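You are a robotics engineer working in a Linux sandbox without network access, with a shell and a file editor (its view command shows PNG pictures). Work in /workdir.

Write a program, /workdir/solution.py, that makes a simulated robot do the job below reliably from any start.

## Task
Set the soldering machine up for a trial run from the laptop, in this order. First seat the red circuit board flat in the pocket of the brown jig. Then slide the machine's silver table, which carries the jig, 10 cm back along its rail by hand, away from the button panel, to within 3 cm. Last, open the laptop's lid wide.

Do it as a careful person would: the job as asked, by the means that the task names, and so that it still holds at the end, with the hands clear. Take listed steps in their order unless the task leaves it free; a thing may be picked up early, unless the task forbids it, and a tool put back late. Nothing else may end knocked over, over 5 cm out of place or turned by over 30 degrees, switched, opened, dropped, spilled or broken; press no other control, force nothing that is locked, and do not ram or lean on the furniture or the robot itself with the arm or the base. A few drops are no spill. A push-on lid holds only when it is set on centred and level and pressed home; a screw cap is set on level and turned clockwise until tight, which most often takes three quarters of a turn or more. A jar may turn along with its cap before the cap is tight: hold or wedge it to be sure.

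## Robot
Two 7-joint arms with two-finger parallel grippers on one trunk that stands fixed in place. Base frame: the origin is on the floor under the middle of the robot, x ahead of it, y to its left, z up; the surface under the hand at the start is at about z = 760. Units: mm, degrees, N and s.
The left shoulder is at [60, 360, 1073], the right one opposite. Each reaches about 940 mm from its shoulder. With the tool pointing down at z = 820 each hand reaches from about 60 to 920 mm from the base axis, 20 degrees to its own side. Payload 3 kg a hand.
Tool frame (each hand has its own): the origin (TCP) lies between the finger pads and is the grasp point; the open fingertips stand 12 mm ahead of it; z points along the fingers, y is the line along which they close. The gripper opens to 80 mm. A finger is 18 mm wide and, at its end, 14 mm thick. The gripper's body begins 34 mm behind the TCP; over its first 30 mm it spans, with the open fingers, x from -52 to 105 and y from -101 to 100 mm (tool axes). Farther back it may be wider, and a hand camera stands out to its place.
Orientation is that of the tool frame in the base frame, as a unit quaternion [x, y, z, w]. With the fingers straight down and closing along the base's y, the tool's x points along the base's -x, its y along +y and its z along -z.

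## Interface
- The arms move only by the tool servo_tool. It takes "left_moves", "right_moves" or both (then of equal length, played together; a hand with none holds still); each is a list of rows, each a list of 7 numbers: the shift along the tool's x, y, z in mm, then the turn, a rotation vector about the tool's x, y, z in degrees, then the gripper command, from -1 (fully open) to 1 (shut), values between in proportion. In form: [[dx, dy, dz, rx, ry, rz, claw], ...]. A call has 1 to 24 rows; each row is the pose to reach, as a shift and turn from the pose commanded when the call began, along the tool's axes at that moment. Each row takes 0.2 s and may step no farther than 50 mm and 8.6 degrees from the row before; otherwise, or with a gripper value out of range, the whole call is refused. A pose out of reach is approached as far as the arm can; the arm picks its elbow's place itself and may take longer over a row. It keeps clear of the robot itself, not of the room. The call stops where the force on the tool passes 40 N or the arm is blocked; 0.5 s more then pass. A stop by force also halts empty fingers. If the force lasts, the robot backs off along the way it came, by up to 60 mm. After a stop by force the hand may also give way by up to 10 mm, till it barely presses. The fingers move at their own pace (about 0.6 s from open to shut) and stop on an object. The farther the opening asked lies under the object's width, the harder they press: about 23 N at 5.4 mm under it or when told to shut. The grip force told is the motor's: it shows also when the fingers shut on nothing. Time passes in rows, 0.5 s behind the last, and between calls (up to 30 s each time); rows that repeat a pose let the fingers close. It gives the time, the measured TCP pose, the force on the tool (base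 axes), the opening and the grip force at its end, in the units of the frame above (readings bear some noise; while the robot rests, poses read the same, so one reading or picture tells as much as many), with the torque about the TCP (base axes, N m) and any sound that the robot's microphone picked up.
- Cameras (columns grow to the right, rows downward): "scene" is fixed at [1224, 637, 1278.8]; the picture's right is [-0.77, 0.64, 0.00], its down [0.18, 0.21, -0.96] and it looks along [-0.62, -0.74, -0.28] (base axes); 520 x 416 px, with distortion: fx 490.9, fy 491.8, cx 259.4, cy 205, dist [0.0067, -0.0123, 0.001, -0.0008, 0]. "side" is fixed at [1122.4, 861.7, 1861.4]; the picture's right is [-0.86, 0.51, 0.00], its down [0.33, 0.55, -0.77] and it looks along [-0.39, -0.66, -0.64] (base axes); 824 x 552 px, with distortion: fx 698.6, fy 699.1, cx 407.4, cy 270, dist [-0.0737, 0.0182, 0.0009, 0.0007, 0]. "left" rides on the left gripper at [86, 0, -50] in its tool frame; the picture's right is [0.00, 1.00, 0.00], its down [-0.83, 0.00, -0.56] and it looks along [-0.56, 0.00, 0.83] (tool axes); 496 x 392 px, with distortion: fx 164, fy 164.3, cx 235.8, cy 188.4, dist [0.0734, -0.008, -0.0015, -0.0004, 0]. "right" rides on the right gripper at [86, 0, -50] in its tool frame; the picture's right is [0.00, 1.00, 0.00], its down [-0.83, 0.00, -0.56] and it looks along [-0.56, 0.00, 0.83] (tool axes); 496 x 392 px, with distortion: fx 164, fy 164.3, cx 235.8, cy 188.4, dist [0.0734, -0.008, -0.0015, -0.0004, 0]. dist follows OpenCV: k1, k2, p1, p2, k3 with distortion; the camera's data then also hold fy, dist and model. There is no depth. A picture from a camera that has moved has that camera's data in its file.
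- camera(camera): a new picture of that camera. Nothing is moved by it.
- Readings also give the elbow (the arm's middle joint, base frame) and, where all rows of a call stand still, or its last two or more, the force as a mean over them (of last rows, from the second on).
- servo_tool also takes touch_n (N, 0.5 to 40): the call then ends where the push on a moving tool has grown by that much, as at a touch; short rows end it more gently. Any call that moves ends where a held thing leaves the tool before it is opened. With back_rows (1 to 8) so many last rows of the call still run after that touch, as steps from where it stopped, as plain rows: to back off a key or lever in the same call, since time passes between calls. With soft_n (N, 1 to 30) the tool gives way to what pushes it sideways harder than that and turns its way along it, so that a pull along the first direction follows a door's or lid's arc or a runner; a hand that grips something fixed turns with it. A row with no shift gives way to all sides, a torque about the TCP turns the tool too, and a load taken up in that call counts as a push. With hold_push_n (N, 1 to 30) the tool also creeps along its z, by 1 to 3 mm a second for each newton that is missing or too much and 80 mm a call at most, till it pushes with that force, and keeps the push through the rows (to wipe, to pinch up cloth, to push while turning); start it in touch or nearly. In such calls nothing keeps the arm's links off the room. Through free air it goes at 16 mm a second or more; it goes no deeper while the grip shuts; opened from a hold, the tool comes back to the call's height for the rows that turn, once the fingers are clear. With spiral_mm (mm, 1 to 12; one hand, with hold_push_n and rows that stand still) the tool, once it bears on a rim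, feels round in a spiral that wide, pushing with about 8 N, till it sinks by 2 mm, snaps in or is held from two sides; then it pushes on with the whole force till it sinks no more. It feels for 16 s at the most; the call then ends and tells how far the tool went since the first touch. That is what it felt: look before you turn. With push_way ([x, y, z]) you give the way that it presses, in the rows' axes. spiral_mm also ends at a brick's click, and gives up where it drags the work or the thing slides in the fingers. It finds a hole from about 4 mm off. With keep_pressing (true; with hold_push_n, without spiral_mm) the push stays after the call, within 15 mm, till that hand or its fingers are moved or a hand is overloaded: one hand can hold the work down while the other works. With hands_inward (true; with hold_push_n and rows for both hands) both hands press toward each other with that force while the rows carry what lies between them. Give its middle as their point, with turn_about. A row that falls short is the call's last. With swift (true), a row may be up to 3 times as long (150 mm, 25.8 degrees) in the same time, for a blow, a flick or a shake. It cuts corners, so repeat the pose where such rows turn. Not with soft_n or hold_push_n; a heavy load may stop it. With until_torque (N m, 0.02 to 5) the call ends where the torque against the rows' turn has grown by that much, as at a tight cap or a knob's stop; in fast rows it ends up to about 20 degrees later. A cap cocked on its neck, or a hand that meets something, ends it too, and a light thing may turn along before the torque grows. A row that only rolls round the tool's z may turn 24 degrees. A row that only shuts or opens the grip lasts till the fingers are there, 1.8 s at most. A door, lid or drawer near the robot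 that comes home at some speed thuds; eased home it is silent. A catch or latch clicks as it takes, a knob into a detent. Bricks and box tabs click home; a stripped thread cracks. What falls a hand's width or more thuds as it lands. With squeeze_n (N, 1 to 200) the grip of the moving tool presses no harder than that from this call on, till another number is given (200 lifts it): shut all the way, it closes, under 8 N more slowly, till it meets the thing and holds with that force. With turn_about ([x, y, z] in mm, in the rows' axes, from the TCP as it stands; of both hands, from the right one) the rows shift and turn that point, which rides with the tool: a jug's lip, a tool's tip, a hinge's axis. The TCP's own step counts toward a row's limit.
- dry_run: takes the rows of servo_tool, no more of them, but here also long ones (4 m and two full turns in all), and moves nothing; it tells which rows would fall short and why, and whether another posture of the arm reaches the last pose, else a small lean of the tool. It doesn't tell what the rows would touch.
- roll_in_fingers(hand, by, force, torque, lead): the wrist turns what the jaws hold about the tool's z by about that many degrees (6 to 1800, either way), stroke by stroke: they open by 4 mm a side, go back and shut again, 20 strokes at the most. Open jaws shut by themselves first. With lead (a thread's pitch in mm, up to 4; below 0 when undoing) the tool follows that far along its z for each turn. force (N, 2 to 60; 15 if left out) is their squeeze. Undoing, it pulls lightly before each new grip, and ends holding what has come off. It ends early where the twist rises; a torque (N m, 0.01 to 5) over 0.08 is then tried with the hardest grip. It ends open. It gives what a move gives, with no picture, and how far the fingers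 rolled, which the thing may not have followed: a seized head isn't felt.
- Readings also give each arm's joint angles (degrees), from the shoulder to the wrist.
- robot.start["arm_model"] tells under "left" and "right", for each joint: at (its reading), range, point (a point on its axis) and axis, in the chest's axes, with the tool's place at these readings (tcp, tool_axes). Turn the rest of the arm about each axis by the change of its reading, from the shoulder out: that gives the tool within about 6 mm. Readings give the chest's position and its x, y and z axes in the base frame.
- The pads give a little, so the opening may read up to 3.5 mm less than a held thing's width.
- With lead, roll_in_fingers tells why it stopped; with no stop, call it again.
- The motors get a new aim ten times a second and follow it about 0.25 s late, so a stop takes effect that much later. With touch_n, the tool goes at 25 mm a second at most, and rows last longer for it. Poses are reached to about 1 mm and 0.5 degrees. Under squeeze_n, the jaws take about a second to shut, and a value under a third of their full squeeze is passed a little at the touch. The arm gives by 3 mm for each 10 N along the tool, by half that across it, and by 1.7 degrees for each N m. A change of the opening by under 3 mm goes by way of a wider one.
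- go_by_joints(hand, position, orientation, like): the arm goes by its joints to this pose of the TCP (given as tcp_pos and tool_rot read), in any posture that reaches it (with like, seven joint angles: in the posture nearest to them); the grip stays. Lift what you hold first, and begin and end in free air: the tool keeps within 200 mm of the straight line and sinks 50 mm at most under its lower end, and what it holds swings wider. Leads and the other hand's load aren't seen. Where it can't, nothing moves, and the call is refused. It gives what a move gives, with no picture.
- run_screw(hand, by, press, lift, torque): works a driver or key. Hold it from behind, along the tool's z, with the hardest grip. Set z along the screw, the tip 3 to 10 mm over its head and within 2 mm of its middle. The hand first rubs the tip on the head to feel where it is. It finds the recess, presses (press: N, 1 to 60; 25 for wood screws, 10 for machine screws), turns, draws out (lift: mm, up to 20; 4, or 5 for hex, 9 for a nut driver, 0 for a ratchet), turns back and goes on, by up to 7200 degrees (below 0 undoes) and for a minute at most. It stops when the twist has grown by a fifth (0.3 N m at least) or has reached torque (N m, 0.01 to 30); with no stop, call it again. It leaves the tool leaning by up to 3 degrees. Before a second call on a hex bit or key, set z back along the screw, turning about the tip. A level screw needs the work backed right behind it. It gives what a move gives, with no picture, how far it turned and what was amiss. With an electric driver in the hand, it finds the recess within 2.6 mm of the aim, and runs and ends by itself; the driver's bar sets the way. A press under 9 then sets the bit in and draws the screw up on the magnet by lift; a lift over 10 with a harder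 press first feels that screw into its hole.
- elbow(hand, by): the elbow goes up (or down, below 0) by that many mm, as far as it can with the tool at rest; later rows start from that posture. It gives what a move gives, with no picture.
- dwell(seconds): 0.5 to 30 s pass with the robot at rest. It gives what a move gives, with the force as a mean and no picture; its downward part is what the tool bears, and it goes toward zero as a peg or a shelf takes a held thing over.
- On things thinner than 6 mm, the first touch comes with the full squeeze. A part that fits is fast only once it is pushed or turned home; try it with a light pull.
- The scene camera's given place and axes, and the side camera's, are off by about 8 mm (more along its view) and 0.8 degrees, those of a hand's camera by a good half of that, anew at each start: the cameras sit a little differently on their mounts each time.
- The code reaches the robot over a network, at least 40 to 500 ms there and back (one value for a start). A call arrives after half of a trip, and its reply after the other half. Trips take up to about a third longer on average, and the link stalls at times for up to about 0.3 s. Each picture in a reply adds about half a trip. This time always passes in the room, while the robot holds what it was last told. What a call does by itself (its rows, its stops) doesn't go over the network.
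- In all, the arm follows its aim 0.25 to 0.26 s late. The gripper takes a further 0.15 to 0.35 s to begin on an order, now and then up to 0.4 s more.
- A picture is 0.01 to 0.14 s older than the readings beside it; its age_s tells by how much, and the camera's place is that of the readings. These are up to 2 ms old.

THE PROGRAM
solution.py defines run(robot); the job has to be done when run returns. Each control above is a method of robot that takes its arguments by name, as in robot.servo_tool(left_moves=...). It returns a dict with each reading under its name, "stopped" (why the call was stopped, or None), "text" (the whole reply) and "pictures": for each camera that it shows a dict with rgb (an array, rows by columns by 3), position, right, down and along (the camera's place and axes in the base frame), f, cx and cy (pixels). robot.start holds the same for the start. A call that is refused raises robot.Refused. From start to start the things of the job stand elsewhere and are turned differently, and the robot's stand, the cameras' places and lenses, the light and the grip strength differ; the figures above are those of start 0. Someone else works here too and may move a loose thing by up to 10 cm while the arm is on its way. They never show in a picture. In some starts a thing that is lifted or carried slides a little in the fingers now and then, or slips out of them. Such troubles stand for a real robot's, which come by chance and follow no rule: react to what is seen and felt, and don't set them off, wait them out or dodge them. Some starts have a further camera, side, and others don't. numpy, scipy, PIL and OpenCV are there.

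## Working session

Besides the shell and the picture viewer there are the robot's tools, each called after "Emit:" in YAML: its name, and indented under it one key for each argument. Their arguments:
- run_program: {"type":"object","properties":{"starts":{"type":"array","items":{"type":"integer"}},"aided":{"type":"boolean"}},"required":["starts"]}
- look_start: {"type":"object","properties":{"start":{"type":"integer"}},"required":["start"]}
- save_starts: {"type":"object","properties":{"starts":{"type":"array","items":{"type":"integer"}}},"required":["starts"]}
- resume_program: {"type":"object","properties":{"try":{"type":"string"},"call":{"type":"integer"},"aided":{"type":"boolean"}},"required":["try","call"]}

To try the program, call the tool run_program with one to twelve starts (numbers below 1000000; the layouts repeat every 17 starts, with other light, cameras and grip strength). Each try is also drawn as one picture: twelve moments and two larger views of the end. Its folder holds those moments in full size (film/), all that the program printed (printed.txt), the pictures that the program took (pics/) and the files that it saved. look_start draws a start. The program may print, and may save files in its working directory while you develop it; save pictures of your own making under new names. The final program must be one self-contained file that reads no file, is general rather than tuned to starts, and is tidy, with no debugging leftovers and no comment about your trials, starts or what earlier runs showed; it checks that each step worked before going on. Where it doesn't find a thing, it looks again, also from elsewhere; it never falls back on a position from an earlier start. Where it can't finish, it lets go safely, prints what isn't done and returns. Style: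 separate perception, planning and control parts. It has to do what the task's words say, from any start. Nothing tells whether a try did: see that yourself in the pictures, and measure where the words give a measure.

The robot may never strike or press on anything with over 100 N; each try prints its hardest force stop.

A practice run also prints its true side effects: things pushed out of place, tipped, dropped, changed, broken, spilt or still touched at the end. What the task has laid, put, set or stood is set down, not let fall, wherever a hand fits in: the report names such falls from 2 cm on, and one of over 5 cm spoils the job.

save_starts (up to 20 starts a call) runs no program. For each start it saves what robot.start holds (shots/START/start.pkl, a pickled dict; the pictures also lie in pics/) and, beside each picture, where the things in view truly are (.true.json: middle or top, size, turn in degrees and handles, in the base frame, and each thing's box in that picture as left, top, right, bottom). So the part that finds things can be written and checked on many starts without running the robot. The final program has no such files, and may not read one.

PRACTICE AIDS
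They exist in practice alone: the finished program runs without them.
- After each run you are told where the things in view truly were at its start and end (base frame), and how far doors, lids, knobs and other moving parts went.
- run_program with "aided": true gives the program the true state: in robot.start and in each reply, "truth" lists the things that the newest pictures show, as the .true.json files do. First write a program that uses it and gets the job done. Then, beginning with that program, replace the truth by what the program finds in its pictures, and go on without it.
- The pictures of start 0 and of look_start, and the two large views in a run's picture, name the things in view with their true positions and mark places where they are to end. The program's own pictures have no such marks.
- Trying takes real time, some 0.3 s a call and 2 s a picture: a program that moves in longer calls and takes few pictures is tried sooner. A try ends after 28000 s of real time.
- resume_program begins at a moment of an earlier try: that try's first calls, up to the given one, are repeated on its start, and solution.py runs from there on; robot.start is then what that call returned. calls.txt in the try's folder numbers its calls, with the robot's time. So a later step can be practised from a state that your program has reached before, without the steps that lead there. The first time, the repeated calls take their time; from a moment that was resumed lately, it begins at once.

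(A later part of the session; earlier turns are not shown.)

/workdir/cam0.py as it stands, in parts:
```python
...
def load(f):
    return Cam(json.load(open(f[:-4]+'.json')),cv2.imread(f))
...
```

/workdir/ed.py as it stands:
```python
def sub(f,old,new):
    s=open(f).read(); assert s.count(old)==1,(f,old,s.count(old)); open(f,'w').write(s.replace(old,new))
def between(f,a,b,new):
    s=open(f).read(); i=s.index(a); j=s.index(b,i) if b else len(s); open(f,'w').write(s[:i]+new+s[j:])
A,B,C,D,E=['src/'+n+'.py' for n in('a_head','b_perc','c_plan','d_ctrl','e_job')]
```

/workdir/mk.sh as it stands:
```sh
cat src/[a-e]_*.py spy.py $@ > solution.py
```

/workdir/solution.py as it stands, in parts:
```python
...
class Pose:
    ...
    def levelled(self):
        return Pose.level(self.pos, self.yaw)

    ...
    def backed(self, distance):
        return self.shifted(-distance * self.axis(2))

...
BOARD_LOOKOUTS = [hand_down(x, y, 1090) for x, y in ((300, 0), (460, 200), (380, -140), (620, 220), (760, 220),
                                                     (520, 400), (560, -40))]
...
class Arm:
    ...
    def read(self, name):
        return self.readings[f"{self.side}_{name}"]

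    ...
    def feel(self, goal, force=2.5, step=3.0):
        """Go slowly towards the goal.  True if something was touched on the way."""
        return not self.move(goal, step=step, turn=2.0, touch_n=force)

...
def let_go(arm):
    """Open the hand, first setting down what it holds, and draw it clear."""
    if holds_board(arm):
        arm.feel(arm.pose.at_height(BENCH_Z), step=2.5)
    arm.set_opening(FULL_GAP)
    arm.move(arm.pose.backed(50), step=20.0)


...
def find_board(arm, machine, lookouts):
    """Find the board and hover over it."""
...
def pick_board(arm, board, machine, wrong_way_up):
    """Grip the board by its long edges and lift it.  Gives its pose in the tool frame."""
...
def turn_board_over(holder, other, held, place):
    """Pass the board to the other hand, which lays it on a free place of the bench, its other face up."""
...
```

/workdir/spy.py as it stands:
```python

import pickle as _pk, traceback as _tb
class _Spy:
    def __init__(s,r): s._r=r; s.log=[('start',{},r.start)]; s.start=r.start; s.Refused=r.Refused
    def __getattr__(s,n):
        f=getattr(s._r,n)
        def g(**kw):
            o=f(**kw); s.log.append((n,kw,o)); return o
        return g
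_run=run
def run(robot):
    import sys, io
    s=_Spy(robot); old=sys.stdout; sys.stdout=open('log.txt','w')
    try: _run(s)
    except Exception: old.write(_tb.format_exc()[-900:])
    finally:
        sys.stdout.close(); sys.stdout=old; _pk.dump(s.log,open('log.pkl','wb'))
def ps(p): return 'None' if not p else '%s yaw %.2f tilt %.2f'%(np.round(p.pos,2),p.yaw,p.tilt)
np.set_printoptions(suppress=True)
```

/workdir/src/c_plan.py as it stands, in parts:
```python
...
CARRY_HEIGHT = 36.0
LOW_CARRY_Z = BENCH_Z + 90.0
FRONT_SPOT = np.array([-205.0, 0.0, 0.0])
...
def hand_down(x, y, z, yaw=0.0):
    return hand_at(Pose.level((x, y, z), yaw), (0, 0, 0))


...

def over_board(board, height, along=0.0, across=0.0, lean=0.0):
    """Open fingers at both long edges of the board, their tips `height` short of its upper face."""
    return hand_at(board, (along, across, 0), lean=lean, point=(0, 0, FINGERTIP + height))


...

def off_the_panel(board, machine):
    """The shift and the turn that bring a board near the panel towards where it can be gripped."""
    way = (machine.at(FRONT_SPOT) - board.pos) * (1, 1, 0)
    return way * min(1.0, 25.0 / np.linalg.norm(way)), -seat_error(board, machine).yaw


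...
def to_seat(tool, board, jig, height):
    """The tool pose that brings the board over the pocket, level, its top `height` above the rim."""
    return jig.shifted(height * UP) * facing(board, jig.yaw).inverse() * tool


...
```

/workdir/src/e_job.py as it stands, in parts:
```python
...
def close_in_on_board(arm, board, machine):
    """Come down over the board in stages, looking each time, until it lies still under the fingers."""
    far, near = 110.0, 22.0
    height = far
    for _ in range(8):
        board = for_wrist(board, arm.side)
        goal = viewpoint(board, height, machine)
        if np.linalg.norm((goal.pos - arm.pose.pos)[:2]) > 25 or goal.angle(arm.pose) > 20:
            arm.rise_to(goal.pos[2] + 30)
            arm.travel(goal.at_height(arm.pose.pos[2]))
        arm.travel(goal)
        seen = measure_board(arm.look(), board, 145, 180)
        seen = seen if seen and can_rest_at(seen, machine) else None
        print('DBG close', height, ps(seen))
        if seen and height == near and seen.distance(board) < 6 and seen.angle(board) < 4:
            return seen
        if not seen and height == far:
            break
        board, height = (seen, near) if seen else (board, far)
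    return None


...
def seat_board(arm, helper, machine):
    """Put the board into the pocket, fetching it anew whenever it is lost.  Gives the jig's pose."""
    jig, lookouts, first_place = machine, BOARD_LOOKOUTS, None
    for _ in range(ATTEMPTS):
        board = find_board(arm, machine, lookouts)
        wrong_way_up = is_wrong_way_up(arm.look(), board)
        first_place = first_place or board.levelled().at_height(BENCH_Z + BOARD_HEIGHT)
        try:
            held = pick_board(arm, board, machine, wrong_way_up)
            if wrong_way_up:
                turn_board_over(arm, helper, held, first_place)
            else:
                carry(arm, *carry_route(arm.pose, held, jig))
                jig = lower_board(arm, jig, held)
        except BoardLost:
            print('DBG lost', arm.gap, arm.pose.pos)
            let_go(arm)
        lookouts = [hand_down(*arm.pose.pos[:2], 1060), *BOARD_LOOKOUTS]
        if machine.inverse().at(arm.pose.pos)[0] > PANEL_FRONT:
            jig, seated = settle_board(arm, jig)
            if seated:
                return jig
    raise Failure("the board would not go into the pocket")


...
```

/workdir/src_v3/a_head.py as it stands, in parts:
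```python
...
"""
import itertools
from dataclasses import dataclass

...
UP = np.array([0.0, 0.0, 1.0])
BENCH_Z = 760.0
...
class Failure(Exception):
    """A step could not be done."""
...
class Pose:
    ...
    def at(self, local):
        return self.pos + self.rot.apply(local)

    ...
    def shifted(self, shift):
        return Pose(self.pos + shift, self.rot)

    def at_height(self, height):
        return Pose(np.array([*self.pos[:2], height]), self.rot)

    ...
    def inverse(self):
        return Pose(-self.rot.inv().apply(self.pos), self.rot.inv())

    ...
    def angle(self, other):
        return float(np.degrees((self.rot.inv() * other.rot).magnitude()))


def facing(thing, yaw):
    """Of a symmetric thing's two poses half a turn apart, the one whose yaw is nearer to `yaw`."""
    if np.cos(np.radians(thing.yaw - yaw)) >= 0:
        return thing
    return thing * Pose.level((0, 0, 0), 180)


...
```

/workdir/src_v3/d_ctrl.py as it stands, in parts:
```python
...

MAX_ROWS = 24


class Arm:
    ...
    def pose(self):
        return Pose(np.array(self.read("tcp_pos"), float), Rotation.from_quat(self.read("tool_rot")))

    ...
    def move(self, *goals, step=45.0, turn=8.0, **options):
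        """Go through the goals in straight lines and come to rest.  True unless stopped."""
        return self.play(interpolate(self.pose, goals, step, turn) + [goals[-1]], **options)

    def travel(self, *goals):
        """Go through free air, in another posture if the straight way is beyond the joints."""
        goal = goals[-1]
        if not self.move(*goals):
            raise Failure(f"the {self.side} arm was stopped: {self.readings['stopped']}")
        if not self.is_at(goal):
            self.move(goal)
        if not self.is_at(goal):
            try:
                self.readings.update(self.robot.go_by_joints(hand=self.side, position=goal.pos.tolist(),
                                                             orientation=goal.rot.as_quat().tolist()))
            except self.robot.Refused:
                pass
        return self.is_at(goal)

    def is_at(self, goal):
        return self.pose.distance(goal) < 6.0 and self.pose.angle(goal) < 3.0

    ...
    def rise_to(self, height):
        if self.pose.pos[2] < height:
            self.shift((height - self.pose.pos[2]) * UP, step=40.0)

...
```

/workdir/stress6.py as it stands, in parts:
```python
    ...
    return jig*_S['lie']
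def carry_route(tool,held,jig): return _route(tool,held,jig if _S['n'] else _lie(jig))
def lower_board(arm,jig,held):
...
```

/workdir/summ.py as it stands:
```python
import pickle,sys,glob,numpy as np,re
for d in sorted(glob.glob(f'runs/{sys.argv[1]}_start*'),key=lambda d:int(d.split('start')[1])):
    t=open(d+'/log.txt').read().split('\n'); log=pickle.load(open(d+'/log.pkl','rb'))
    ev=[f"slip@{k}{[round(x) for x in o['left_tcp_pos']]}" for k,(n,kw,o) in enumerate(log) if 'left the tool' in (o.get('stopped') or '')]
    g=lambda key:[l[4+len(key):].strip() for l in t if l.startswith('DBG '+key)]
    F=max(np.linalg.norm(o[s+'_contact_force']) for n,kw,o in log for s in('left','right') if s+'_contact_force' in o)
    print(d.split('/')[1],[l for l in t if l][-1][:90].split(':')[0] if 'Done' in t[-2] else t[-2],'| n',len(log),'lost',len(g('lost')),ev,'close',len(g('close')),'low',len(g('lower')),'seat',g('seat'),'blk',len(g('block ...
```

View /workdir/v/a.png

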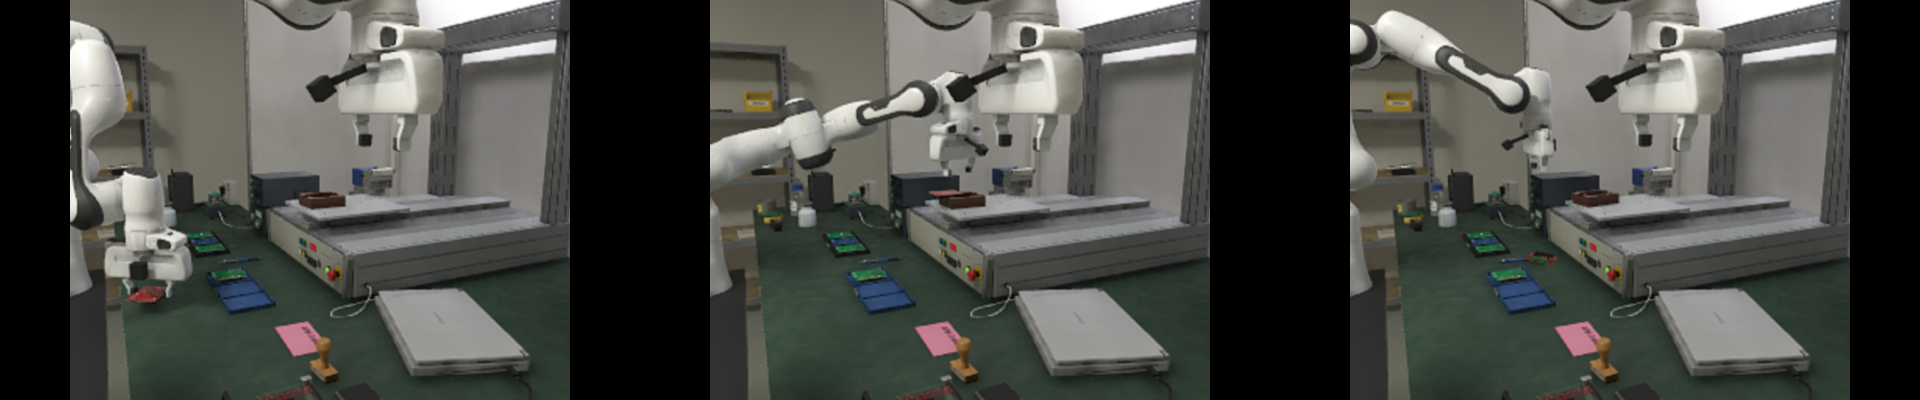

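```bash
cd /workdir && grep -H go_by_joints runs/0[12]*_start*/calls.txt | cut -c1-80; python3 - <<'E'
import pickle,glob,numpy as np,os
from scipy.spatial.transform import Rotation as R
rev=[];n=0
for run in sorted(glob.glob('runs/0[12]*_start*')):
    if not os.path.exists(run+'/log.pkl'): continue
    log=pickle.load(open(run+'/log.pkl','rb')); n+=1; last=log[0][2]; r=False
    for k,(nm,kw,o) in enumerate(log):
        if nm=='go_by_joints': s=kw['hand']; print(run[5:],k,s,last[s+'_tcp_pos'],np.round(kw['position']),last[s+'_joint angles'],o[s+'_joint angles'])
        if 'left_tcp_pos' in o:
            last=o
            if o['left_tcp_pos'][0]>740 and o['left_finger_gap']<76 and R.from_quat(o['left_tool_rot']).as_matrix()[0,0]>0.5 and not r: r=True; rev.append((run[5:],o['left_joint angles'][6]))
print(n,rev)
print([j['range'] for j in log[0][2]['arm_model']['left']['joints']] if 'joints' in log[0][2]['arm_model']['left'] else log[0][2]['arm_model']['left'].keys())
E
```

```text
runs/019_start121/calls.txt:49 74.8 s go_by_joints
runs/019_start124/calls.txt:84 164.7 s go_by_joints
runs/021_start138/calls.txt:79 126.4 s go_by_joints
runs/022_start212/calls.txt:34 66.4 s go_by_joints
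019_start121 49 left [783.8, 170.5, 1011.9] [ 789.  170. 1021.] [-23.0, 83.6, 102.4, 62.8, -89.9, 103.4, -208.6] [-13.3, 52.6, 50.3, 61.4, -38.1, 81.1, 29.7]
019_start124 84 left [488.6, 335.1, 1153.6] [ 480.  330. 1150.] [5.5, -23.5, -1.9, 130.8, -0.8, 72.6, 3.9] [5.7, -24.9, -1.4, 132.5, -0.7, 72.3, 4.5]
021_start138 79 left [610.4, 169.9, 1060.9] [ 610.  172. 1060.] [-42.6, 92.1, 115.7, 105.4, -85.1, 115.3, -208.6] [-89.4, -61.0, 81.9, 107.4, 59.9, 88.6, -18.6]
57 [('019_start121', -166.1), ('019_start123', -170.1), ('019_start127', -172.2), ('023_start146', -141.1)]
dict_keys(['at', 'range', 'point', 'axis', 'slides', 'tcp', 'tool_axes'])
```

```bash
cd /workdir && python3 - <<'E'
from ed import *
sub(C,'''    """The tool pose that brings the board over the pocket, level, its top `height` above the rim."""
    return jig.shifted(height * UP) * facing(board, jig.yaw).inverse() * tool
''','''    """The tool pose that brings the board over the pocket, level, its top `height` above the rim."""
    return jig.shifted(height * UP) * board.inverse() * tool
''')
between(C,'def carry_route','def off_the_panel','''def carry_route(tool, held, jig, machine):
    """Low over the bench to the machine's front, up, and in over the jig."""
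    over_jig = to_seat(tool, tool * held, jig, CARRY_HEIGHT)
    front = to_seat(tool, tool * held, machine.shifted(machine.rot.apply(FRONT_SPOT)), CARRY_HEIGHT)
    if machine.inverse().at(tool.pos)[0] > FRONT_SPOT[0]:
        return [tool.at_height(max(tool.pos[2], over_jig.pos[2])), over_jig]
    return [tool.at_height(LOW_CARRY_Z), front.at_height(LOW_CARRY_Z), front, over_jig]


''')
sub(E,'carry_route(arm.pose, held, jig))','carry_route(arm.pose, held, jig, machine))')
between(D,'    def travel','    def is_at','''    def travel(self, *goals):
        """Go through free air.  Where the straight way is beyond the joints, change the posture high up."""
        goal = goals[-1]
        if not self.move(*goals):
            raise Failure(f"the {self.side} arm was stopped: {self.readings['stopped']}")
        if not self.is_at(goal):
            self.move(goal)
        if not self.is_at(goal):
            high = goal.at_height(max(goal.pos[2], POSTURE_CHANGE_Z))
            self.rise_to(high.pos[2])
            with contextlib.suppress(self.robot.Refused):
                self.readings.update(self.robot.go_by_joints(hand=self.side, position=high.pos.tolist(),
                                                             orientation=high.rot.as_quat().tolist()))
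            self.move(goal)
        return self.is_at(goal)

''')
sub(D,'MAX_ROWS = 24\n','MAX_ROWS = 24\nPOSTURE_CHANGE_Z = BENCH_Z + 360.0\n')
sub(A,'import itertools\n','import contextlib\nimport itertools\n')
sub(E,'''            arm.rise_to(goal.pos[2] + 30)
            arm.travel(goal.at_height(arm.pose.pos[2]))
''','''            arm.rise_to(goal.pos[2] + 30)
            arm.travel(*turning_forwards(arm.pose, goal.at_height(arm.pose.pos[2])))
''')
sub(C,'''def over_board(''','''def turning_forwards(tool, goal):
    """The way to a goal.  A wide turn of the hand goes by its forward pose, so the wrist is not wound up."""
    return [hand_down(*tool.pos), goal] if tool.angle(goal) > 150 else [goal]


def over_board(''')
E
grep -n "to_seat\|facing" src/*.py
```

```text
src/a_head.py:99:def facing(thing, yaw):
src/b_perc.py:211:    return facing(pose, 0.0).shifted(0.3 * JIG_HEIGHT * UP) if score > 0.6 else None
src/b_perc.py:309:        return found.distance(guess) < reach and facing(found, guess.yaw).angle(guess) < turn
src/b_perc.py:315:    return pose and facing(pose, guess.yaw)
src/c_plan.py:65:    return facing(board, min(0.0, heading + 5.0) if side == "left" else max(0.0, heading - 5.0))
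src/c_plan.py:129:    over_jig = to_seat(tool, tool * held, jig, CARRY_HEIGHT)
src/c_plan.py:130:    front = to_seat(tool, tool * held, machine.shifted(machine.rot.apply(FRONT_SPOT)), CARRY_HEIGHT)
src/c_plan.py:167:def to_seat(tool, board, jig, height):
src/c_plan.py:174:    return facing(jig.inverse() * board, 0.0)
src/c_plan.py:199:    over = to_seat(contact, board, jig, seat_error(board, jig).pos[2])
src/e_job.py:188:    over_jig = to_seat(arm.pose, arm.pose * held, jig, CARRY_HEIGHT)
src/e_job.py:202:            arm.feel(to_seat(arm.pose, arm.pose * held, jig, grip_depth(held) + clearance), force=4.0, step=4.0)
```

```bash
cd /workdir && python3 - <<'E'
from ed import *
sub(E,'''    arm.move(arm.pose.backed(50), step=20.0)
''','''    arm.feel(arm.pose.backed(50), force=8.0, step=5.0)
''')
E
cat > stress7.py <<'E'

# ---- dev only: lay the board the wrong way up first on every other start; no laptop
_seat=seat_board
def seat_board(arm,helper,machine):
    for _ in range(4):
        try:
            board=find_board(arm,machine,BOARD_LOOKOUTS)
            held=pick_board(arm,board,machine,False)
            turn_board_over(arm,helper,held,board.levelled()); break
        except BoardLost: print('DBG lost0'); let_go(arm)
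    print('DBG ---- flipped')
    return _seat(arm,helper,machine)
def open_laptop(arm): raise Failure('stress end')
E
sh mk.sh && python3 -c "import ast;ast.parse(open('solution.py').read())"
```

```text
(no output)
```

Emit:
run_program:
  starts: [212,215,121,138,144,149]
  aided: true

```text
start 212: the program ran to its end; ended at 172 s after 107 calls; force stops 0; side effects: none; picture: runs/024_start212/film.png
truly, at the start (base frame, mm): circuit board middle [263.0, 71.0, 766.0], turned 147.0 degrees; jig pocket top [780.0, 220.0, 960.0], turned -90.0 degrees; sliding table middle [854.0, 200.0, 929.0], slid to -0.0 (shut 0.0, open 380.0); laptop lid middle [802.0, -315.0, 791.0], turned to -0.0 degrees (shut 0.0, open 135.0); board jig middle [780.0, 220.0, 956.0], turned -90.0 degrees; blue in button middle [695.0, 187.0, 844.0], slid to -0.0 (shut 0.0, open 3.0); green cycle button middle [695.0, 162.0, 844.0], slid to -0.0 (shut 0.0, open 3.0); white out button middle [695.0, 187.0, 812.0], slid to -0.0 (shut 0.0, open 3.0); yellow reset button middle [695.0, 161.0, 812.0], slid to -0.0 (shut 0.0, open 3.0); soldering station switch middle [689.0, 563.0, 964.0], turned to -12.0 degrees (shut -12.0, open 12.0); soldering iron middle [874.0, 429.0, 905.0], turned -90.0 degrees
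truly, at the end (base frame, mm): circuit board middle [881.0, 220.0, 966.0], turned -90.0 degrees; jig pocket top [880.0, 220.0, 960.0], turned -90.0 degrees; sliding table middle [954.0, 200.0, 929.0], slid to 100.4 (shut 0.0, open 380.0); laptop lid middle [964.0, -374.0, 872.0], turned to 128.5 degrees (shut 0.0, open 135.0); tester lid middle [360.0, -510.0, 843.0], turned to -0.0 degrees (shut 0.0, open 105.0); pen middle [550.0, 320.0, 765.0], turned -8.0 degrees; circuit board middle [479.0, 192.0, 769.0], turned -91.0 degrees; circuit board middle [484.0, 468.0, 769.0], turned -90.0 degrees; green cycle button middle [695.0, 162.0, 844.0], slid to -0.0 (shut 0.0, open 3.0); ink pad middle [535.0, -455.0, 766.0], turned -88.0 degrees; rubber stamp middle [515.0, -350.0, 794.0], turned -85.0 degrees; white out button middle [695.0, 187.0, 812.0], slid to -0.0 (shut 0.0, open 3.0); board tester middle [365.0, -550.0, 803.0], turned -90.0 degrees; test button middle [343.0, -606.0, 813.0], slid to -0.0 (shut 0.0, open 3.0); yellow reset button middle [695.0, 161.0, 812.0], slid to -0.0 (shut 0.0, open 3.0); circuit board middle [484.0, 560.0, 769.0], turned -92.0 degrees
truly, parts that move: sliding table slides from 0 (shut) to 380 (open) mm: -0 at the start, -0 to 100.4 on the way, 100.4 at the end; laptop lid turns from 0 (shut) to 135 (open) degrees: -0 at the start, -0 to 128.5 on the way, 128.5 at the end; blue in button slides from 0 (shut) to 3 (open) mm: -0 at the start, -0 to -0 on the way, -0 at the end; green cycle button slides from 0 (shut) to 3 (open) mm: -0 at the start, -0 to -0 on the way, -0 at the end; white out button slides from 0 (shut) to 3 (open) mm: -0 at the start, -0 to -0 on the way, -0 at the end; yellow reset button slides from 0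 (shut) to 3 (open) mm: -0 at the start, -0 to -0 on the way, -0 at the end; soldering station switch turns from -12 (shut) to 12 (open) degrees: -12 at the start, -12 to -12 on the way, -12 at the end; tester lid turns from 0 (shut) to 105 (open) degrees: -0 at the start, -0 to -0 on the way, -0 at the end

start 215: the program ran to its end; ended at 147 s after 91 calls; force stops 0; side effects: none; picture: runs/024_start215/film.png
truly, at the start (base frame, mm): circuit board middle [302.0, 134.0, 766.0], turned 130.0 degrees; jig pocket top [780.0, 220.0, 960.0], turned -90.0 degrees; sliding table middle [854.0, 200.0, 929.0], slid to -0.0 (shut 0.0, open 380.0); laptop lid middle [802.0, -315.0, 791.0], turned to -0.0 degrees (shut 0.0, open 135.0); board jig middle [780.0, 220.0, 956.0], turned -90.0 degrees; soldering station switch middle [689.0, 563.0, 964.0], turned to -12.0 degrees (shut -12.0, open 12.0); blue in button middle [695.0, 187.0, 844.0], slid to -0.0 (shut 0.0, open 3.0); green cycle button middle [695.0, 162.0, 844.0], slid to -0.0 (shut 0.0, open 3.0)
truly, at the end (base frame, mm): circuit board middle [880.0, 220.0, 966.0], turned 90.0 degrees; jig pocket top [880.0, 220.0, 960.0], turned -90.0 degrees; sliding table middle [954.0, 200.0, 929.0], slid to 100.3 (shut 0.0, open 380.0); laptop lid middle [963.0, -374.0, 873.0], turned to 127.7 degrees (shut 0.0, open 135.0); tester lid middle [360.0, -510.0, 843.0], turned to -0.0 degrees (shut 0.0, open 105.0); pen middle [550.0, 320.0, 765.0], turned -8.0 degrees; blue in button middle [695.0, 187.0, 844.0], slid to -0.0 (shut 0.0, open 3.0); circuit board middle [471.0, 192.0, 769.0], turned -91.0 degrees; circuit board middle [476.0, 468.0, 769.0], turned -90.0 degrees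; green cycle button middle [695.0, 162.0, 844.0], slid to -0.0 (shut 0.0, open 3.0); ink pad middle [535.0, -455.0, 766.0], turned -88.0 degrees; rubber stamp middle [515.0, -350.0, 794.0], turned -85.0 degrees; white out button middle [695.0, 187.0, 812.0], slid to -0.0 (shut 0.0, open 3.0); board tester middle [365.0, -550.0, 803.0], turned -90.0 degrees; yellow reset button middle [695.0, 161.0, 812.0], slid to -0.0 (shut 0.0, open 3.0); test button middle [343.0, -606.0, 813.0], slid to -0.0 (shut 0.0, open 3.0)
truly, parts that move: sliding table slides from 0 (shut) to 380 (open) mm: -0 at the start, -0 to 100.3 on the way, 100.3 at the end; laptop lid turns from 0 (shut) to 135 (open) degrees: -0 at the start, -0 to 127.7 on the way, 127.7 at the end; soldering station switch turns from -12 (shut) to 12 (open) degrees: -12 at the start, -12 to -12 on the way, -12 at the end; blue in button slides from 0 (shut) to 3 (open) mm: -0 at the start, -0 to -0 on the way, -0 at the end; green cycle button slides from 0 (shut) to 3 (open) mm: -0 at the start, -0 to -0 on the way, -0 at the end; tester lid turns from 0 (shut) to 105 (open) degrees: -0 at the start, -0 to -0 on the way, -0 at the end; test button slides from 0 (shut) to 3 (open) mm: -0 at the start, -0 to -0 on the way, -0 at the end; white out button slides from 0 (shut) to 3 (open) mm: -0 at the start, -0 to -0 on the way, -0 at the end

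start 121: the program ran to its end; ended at 153 s after 94 calls; force stops 0; side effects: none; picture: runs/024_start121/film.png
truly, at the start (base frame, mm): circuit board middle [294.0, 24.0, 766.0], turned 165.0 degrees; jig pocket top [780.0, 170.0, 960.0], turned -90.0 degrees; sliding table middle [853.0, 150.0, 929.0], slid to -0.0 (shut 0.0, open 380.0); laptop lid middle [802.0, -365.0, 791.0], turned to -0.0 degrees (shut 0.0, open 135.0); board jig middle [780.0, 170.0, 956.0], turned -90.0 degrees; green cycle button middle [694.0, 112.0, 844.0], slid to -0.0 (shut 0.0, open 3.0); blue in button middle [694.0, 137.0, 844.0], slid to -0.0 (shut 0.0, open 3.0); circuit board middle [535.0, 93.0, 769.0], turned -91.0 degrees
truly, at the end (base frame, mm): circuit board middle [880.0, 170.0, 966.0], turned -90.0 degrees; jig pocket top [880.0, 170.0, 960.0], turned -90.0 degrees; sliding table middle [953.0, 150.0, 929.0], slid to 99.8 (shut 0.0, open 380.0); laptop lid middle [964.0, -424.0, 872.0], turned to 128.2 degrees (shut 0.0, open 135.0); circuit board middle [540.0, 369.0, 769.0], turned -90.0 degrees; tester lid middle [361.0, -560.0, 843.0], turned to -0.0 degrees (shut 0.0, open 105.0); pen middle [550.0, 270.0, 765.0], turned -8.0 degrees; rubber stamp middle [515.0, -400.0, 794.0], turned -85.0 degrees; black board tray middle [540.0, 461.0, 766.0], turned -90.0 degrees; ink pad middle [535.0, -505.0, 766.0], turned -88.0 degrees; blue in button middle [694.0, 137.0, 844.0], slid to -0.0 (shut 0.0, open 3.0); green cycle button middle [694.0, 112.0, 844.0], slid to -0.0 (shut 0.0, open 3.0); board tester middle [365.0, -600.0, 803.0], turned -90.0 degrees; white out button middle [694.0, 137.0, 812.0], slid to -0.0 (shut 0.0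, open 3.0)
truly, parts that move: sliding table slides from 0 (shut) to 380 (open) mm: -0 at the start, -0 to 99.8 on the way, 99.8 at the end; laptop lid turns from 0 (shut) to 135 (open) degrees: -0 at the start, -0 to 128.2 on the way, 128.2 at the end; green cycle button slides from 0 (shut) to 3 (open) mm: -0 at the start, -0 to -0 on the way, -0 at the end; blue in button slides from 0 (shut) to 3 (open) mm: -0 at the start, -0 to -0 on the way, -0 at the end; tester lid turns from 0 (shut) to 105 (open) degrees: -0 at the start, -0 to -0 on the way, -0 at the end; soldering station switch turns from -12 (shut) to 12 (open) degrees: -12 at the start, -12 to -12 on the way, -12 at the end; white out button slides from 0 (shut) to 3 (open) mm: -0 at the start, -0 to -0 on the way, -0 at the end; yellow reset button slides from 0 (shut) to 3 (open) mm: -0 at the start, -0 to -0 on the way, -0 at the end

start 138: the program ran to its end; ended at 156 s after 96 calls; force stops 0; side effects: none; picture: runs/024_start138/film.png
truly, at the start (base frame, mm): circuit board middle [294.0, 24.0, 766.0], turned 165.0 degrees; jig pocket top [780.0, 170.0, 960.0], turned -90.0 degrees; sliding table middle [853.0, 150.0, 929.0], slid to -0.0 (shut 0.0, open 380.0); laptop lid middle [802.0, -365.0, 791.0], turned to -0.0 degrees (shut 0.0, open 135.0); board jig middle [780.0, 170.0, 956.0], turned -90.0 degrees; blue in button middle [694.0, 137.0, 844.0], slid to -0.0 (shut 0.0, open 3.0); green cycle button middle [694.0, 112.0, 844.0], slid to -0.0 (shut 0.0, open 3.0); soldering station switch middle [689.0, 513.0, 964.0], turned to -12.0 degrees (shut -12.0, open 12.0)
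truly, at the end (base frame, mm): circuit board middle [880.0, 170.0, 966.0], turned -90.0 degrees; jig pocket top [880.0, 170.0, 960.0], turned -90.0 degrees; sliding table middle [953.0, 150.0, 929.0], slid to 99.8 (shut 0.0, open 380.0); laptop lid middle [963.0, -424.0, 872.0], turned to 128.0 degrees (shut 0.0, open 135.0); soldering station switch middle [689.0, 513.0, 964.0], turned to -12.0 degrees (shut -12.0, open 12.0); circuit board middle [540.0, 369.0, 769.0], turned -90.0 degrees; tester lid middle [361.0, -560.0, 843.0], turned to -0.0 degrees (shut 0.0, open 105.0); pen middle [550.0, 270.0, 765.0], turned -8.0 degrees; rubber stamp middle [515.0, -400.0, 794.0], turned -85.0 degrees; circuit board middle [540.0, 461.0, 769.0], turned -92.0 degrees; ink pad middle [535.0, -505.0, 766.0], turned -88.0 degrees; black board tray middle [540.0, 461.0, 766.0], turned -90.0 degrees; blue in button middle [694.0, 137.0, 844.0], slid to -0.0 (shut 0.0, open 3.0); green cycle button middle [694.0, 112.0, 844.0], slid to -0.0 (shut 0.0, open 3.0); board tester middle [365.0, -600.0, 803.0], turned -90.0 degrees; white out button middle [694.0, 137.0, 812.0], slid to -0.0 (shut 0.0, open 3.0)
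truly, parts that move: sliding table slides from 0 (shut) to 380 (open) mm: -0 at the start, -0 to 99.8 on the way, 99.8 at the end; laptop lid turns from 0 (shut) to 135 (open) degrees: -0 at the start, -0 to 128 on the way, 128 at the end; blue in button slides from 0 (shut) to 3 (open) mm: -0 at the start, -0 to -0 on the way, -0 at the end; green cycle button slides from 0 (shut) to 3 (open) mm: -0 at the start, -0 to -0 on the way, -0 at the end; soldering station switch turns from -12 (shut) to 12 (open) degrees: -12 at the start, -12 to -12 on the way, -12 at the end; tester lid turns from 0 (shut) to 105 (open) degrees: -0 at the start, -0 to -0 on the way, -0 at the end; plus key slides from 0 (shut) to 2 (open) mm: -0 at the start, -0 to -0 on the way, -0 at the end; white out button slides from 0 (shut) to 3 (open) mm: -0 at the start, -0 to -0 on the way, -0 at the end

start 144: the program ran to its end; ended at 215 s after 109 calls; force stops 0; side effects: none; picture: runs/024_start144/film.png
truly, at the start (base frame, mm): circuit board middle [263.0, 71.0, 766.0], turned 147.0 degrees; jig pocket top [780.0, 220.0, 960.0], turned -90.0 degrees; sliding table middle [854.0, 200.0, 929.0], slid to -0.0 (shut 0.0, open 380.0); laptop lid middle [802.0, -315.0, 791.0], turned to -0.0 degrees (shut 0.0, open 135.0); board jig middle [780.0, 220.0, 956.0], turned -90.0 degrees
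truly, at the end (base frame, mm): circuit board middle [881.0, 220.0, 966.0], turned -90.0 degrees; jig pocket top [880.0, 220.0, 960.0], turned -90.0 degrees; sliding table middle [954.0, 200.0, 929.0], slid to 100.3 (shut 0.0, open 380.0); laptop lid middle [964.0, -374.0, 872.0], turned to 128.3 degrees (shut 0.0, open 135.0); tester lid middle [360.0, -510.0, 843.0], turned to -0.0 degrees (shut 0.0, open 105.0); pen middle [550.0, 320.0, 765.0], turned -8.0 degrees; blue in button middle [695.0, 187.0, 844.0], slid to -0.0 (shut 0.0, open 3.0); circuit board middle [484.0, 468.0, 769.0], turned -90.0 degrees; circuit board middle [479.0, 192.0, 769.0], turned -91.0 degrees; green cycle button middle [695.0, 162.0, 844.0], slid to -0.0 (shut 0.0, open 3.0); ink pad middle [535.0, -455.0, 766.0], turned -88.0 degrees; rubber stamp middle [515.0, -350.0, 794.0], turned -85.0 degrees; white out button middle [695.0, 187.0, 812.0], slid to -0.0 (shut 0.0, open 3.0); board tester middle [365.0, -550.0, 803.0], turned -90.0 degrees; yellow reset button middle [695.0, 161.0, 812.0], slid to -0.0 (shut 0.0, open 3.0); test button middle [343.0, -606.0, 813.0], slid to -0.0 (shut 0.0, open 3.0)
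truly, parts that move: sliding table slides from 0 (shut) to 380 (open) mm: -0 at the start, -0 to 100.3 on the way, 100.3 at the end; laptop lid turns from 0 (shut) to 135 (open) degrees: -0 at the start, -0 to 128.3 on the way, 128.3 at the end; tester lid turns from 0 (shut) to 105 (open) degrees: -0 at the start, -0 to -0 on the way, -0 at the end; test button slides from 0 (shut) to 3 (open) mm: -0 at the start, -0 to -0 on the way, -0 at the end; soldering station switch turns from -12 (shut) to 12 (open) degrees: -12 at the start, -12 to -12 on the way, -12 at the end; blue in button slides from 0 (shut) to 3 (open) mm: -0 at the start, -0 to -0 on the way, -0 at the end; green cycle button slides from 0 (shut) to 3 (open) mm: -0 at the start, -0 to -0 on the way, -0 at the end; white out button slides from 0 (shut) to 3 (open) mm: -0 at the start, -0 to -0 on the way, -0 at the end

start 149: the program ran to its end; ended at 158 s after 90 calls; force stops 0; side effects: none; picture: runs/024_start149/film.png
truly, at the start (base frame, mm): circuit board middle [445.0, -62.0, 766.0], turned 10.0 degrees; jig pocket top [780.0, 320.0, 960.0], turned -90.0 degrees; sliding table middle [854.0, 300.0, 929.0], slid to -0.0 (shut 0.0, open 380.0); laptop lid middle [802.0, -215.0, 791.0], turned to -0.0 degrees (shut 0.0, open 135.0); board jig middle [780.0, 320.0, 956.0], turned -90.0 degrees; green cycle button middle [695.0, 262.0, 844.0], slid to -0.0 (shut 0.0, open 3.0); blue in button middle [695.0, 287.0, 844.0], slid to -0.0 (shut 0.0, open 3.0); circuit board middle [535.0, 236.0, 769.0], turned -91.0 degrees; yellow reset button middle [695.0, 261.0, 812.0], slid to -0.0 (shut 0.0, open 3.0); white out button middle [695.0, 287.0, 812.0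], slid to -0.0 (shut 0.0, open 3.0); rubber stamp middle [515.0, -250.0, 794.0], turned -85.0 degrees; blue board tray middle [535.0, 144.0, 766.0], turned -90.0 degrees; job card middle [530.0, -110.0, 761.0], turned -93.0 degrees; table power switch middle [695.0, 77.0, 816.0], turned to 12.0 degrees (shut -12.0, open 12.0); red emergency stop middle [681.0, 48.0, 822.0], slid to 0.0 (shut 0.0, open 6.0)
truly, at the end (base frame, mm): circuit board middle [880.0, 320.0, 966.0], turned 90.0 degrees; jig pocket top [880.0, 320.0, 960.0], turned -90.0 degrees; sliding table middle [954.0, 300.0, 929.0], slid to 100.1 (shut 0.0, open 380.0); laptop lid middle [963.0, -274.0, 872.0], turned to 127.9 degrees (shut 0.0, open 135.0); tester lid middle [360.0, -410.0, 843.0], turned to -0.0 degrees (shut 0.0, open 105.0); circuit board middle [535.0, 236.0, 769.0], turned -91.0 degrees; pen middle [550.0, 420.0, 765.0], turned -8.0 degrees; test button middle [343.0, -506.0, 813.0], slid to -0.0 (shut 0.0, open 3.0); charger lead middle [583.0, -557.0, 767.0]; circuit board middle [540.0, 512.0, 769.0], turned -90.0 degrees; board tester middle [365.0, -450.0, 803.0], turned -90.0 degrees; board tester plug middle [723.0, -655.0, 830.0], turned -90.0 degrees; blue board tray middle [535.0, 144.0, 766.0], turned -90.0 degrees; ink pad middle [535.0, -355.0, 766.0], turned -88.0 degrees; board tester cord middle [591.0, -596.0, 767.0]; board jig middle [880.0, 320.0, 956.0], turned -90.0 degrees
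truly, parts that move: sliding table slides from 0 (shut) to 380 (open) mm: -0 at the start, -0 to 100.1 on the way, 100.1 at the end; laptop lid turns from 0 (shut) to 135 (open) degrees: -0 at the start, -0 to 127.9 on the way, 127.9 at the end; green cycle button slides from 0 (shut) to 3 (open) mm: -0 at the start, -0 to -0 on the way, -0 at the end; blue in button slides from 0 (shut) to 3 (open) mm: -0 at the start, -0 to -0 on the way, -0 at the end; yellow reset button slides from 0 (shut) to 3 (open) mm: -0 at the start, -0 to -0 on the way, -0 at the end; white out button slides from 0 (shut) to 3 (open) mm: -0 at the start, -0 to -0 on the way, -0 at the end; table power switch turns from -12 (shut) to 12 (open) degrees: 12 at the start, 12 to 12 on the way, 12 at the end; red emergency stop slides from 0 (shut) to 6 (open) mm: 0 at the start, 0 to 0 on the way, 0 at the end
```

```bash
cd /workdir && python3 summ.py 024 | cut -c1-330; grep -H go_by runs/024*/calls.txt; grep -H "follow\|parts" runs/024*/log.txt | awk '{print $1,$2,$3}' | cut -c10-17,30-60 | tr '\n' ';'
```

```text
024_start121 Done | n 93 lost 0 [] close 3 low 2 seat ['[-0.97  0.01  0.39] yaw -0.05 tilt 0.42', '[-1.96 -0.09  1.1 ] yaw -0.15 tilt 0.99'] blk 0 ang ['133'] F 22
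024_start138 Done | n 95 lost 0 [] close 2 low 5 seat ['[-0.9  -0.25  0.25] yaw -0.14 tilt 0.78', '[-1.96 -0.18  1.23] yaw -0.29 tilt 0.97'] blk 0 ang ['134'] F 22
024_start144 Done | n 108 lost 1 ['slip@30[420, 147, 849]'] close 4 low 2 seat ['[ 0.01 -0.21 -0.06] yaw -0.16 tilt 0.30', '[-0.57 -0.37  0.83] yaw -0.00 tilt 0.88'] blk 0 ang ['132'] F 23
024_start149 Done | n 89 lost 0 [] close 2 low 2 seat ['[-1.    0.12 -0.18] yaw -0.15 tilt 0.46', '[-1.45  0.04  0.3 ] yaw -0.32 tilt 1.09'] blk 0 ang ['128'] F 21
024_start212 Done | n 106 lost 1 ['slip@30[575, 222, 910]'] close 4 low 2 seat ['[-0.62 -0.06  0.27] yaw 0.02 tilt 0.29', '[-1.44 -0.14  0.83] yaw -0.09 tilt 0.33'] blk 0 ang ['130'] F 22
024_start215 Done | n 90 lost 0 [] close 2 low 3 seat ['[-0.74 -0.04 -0.19] yaw -0.38 tilt 0.55', '[-0.61 -0.07  0.16] yaw -0.31 tilt 1.00'] blk 0 ang ['132'] F 23
start121 parts 0.0075;start121 parts 0.005;start121 parts 0.0;start138 parts 0.005;start138 parts 0.005;start138 parts 0.0;start144 parts 0.005;start144 parts 0.0075;start144 parts 0.005;start144 parts 0.0025;start149 parts 0.005;start149 parts 0.005;start149 parts 0.0025;start212 parts 0.005;start212 parts 0.005;start212 parts 0.005;start212 parts 0.0;start215 parts 0.005;start215 parts 0.005;start215 parts 0.005;
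```

```bash
cd /workdir && python3 - <<'E'
import glob,re,numpy as np
A=[];B=[]
for f in sorted(glob.glob('runs/0[12]*_start*/log.txt')):
    t=open(f).read().split('\n'); w=[i for i,l in enumerate(t) if l.startswith('DBG way')]
    if not w: continue
    num=lambda l:[float(x) for x in re.findall(r'-?\d+\.?\d*',l)]
    a=[num(l) for l in t[:w[0]] if l.startswith('DBG seat')]; b=[num(l) for l in t[w[0]:] if l.startswith('DBG seat')]
    if a and b and len(a[-1])==5 and len(b[0])==5: A.append(a[-1]); B.append(b[0])
for X in (np.array(A),np.array(B)): print(len(X),'mean',X.mean(0).round(2),'sd',X.std(0).round(2),'absmax',np.abs(X).max(0),np.sort(X[:,4])[-6:])
E
```

```text
37 mean [-0.52 -0.11  0.11 -0.04  0.39] sd [0.43 0.5  0.21 0.2  0.15] absmax [1.49 1.01 0.71 0.4  0.78] [0.52 0.55 0.56 0.62 0.76 0.78]
37 mean [-1.23 -0.21  0.63 -0.02  0.63] sd [0.54 0.51 0.32 0.21 0.21] absmax [2.53 1.11 1.36 0.43 1.09] [0.88 0.91 0.97 0.99 1.   1.09]
```

```bash
cd /workdir && sh mk.sh stress7.py && python3 -c "import ast;ast.parse(open('solution.py').read())"
```

```text
(no output)
```

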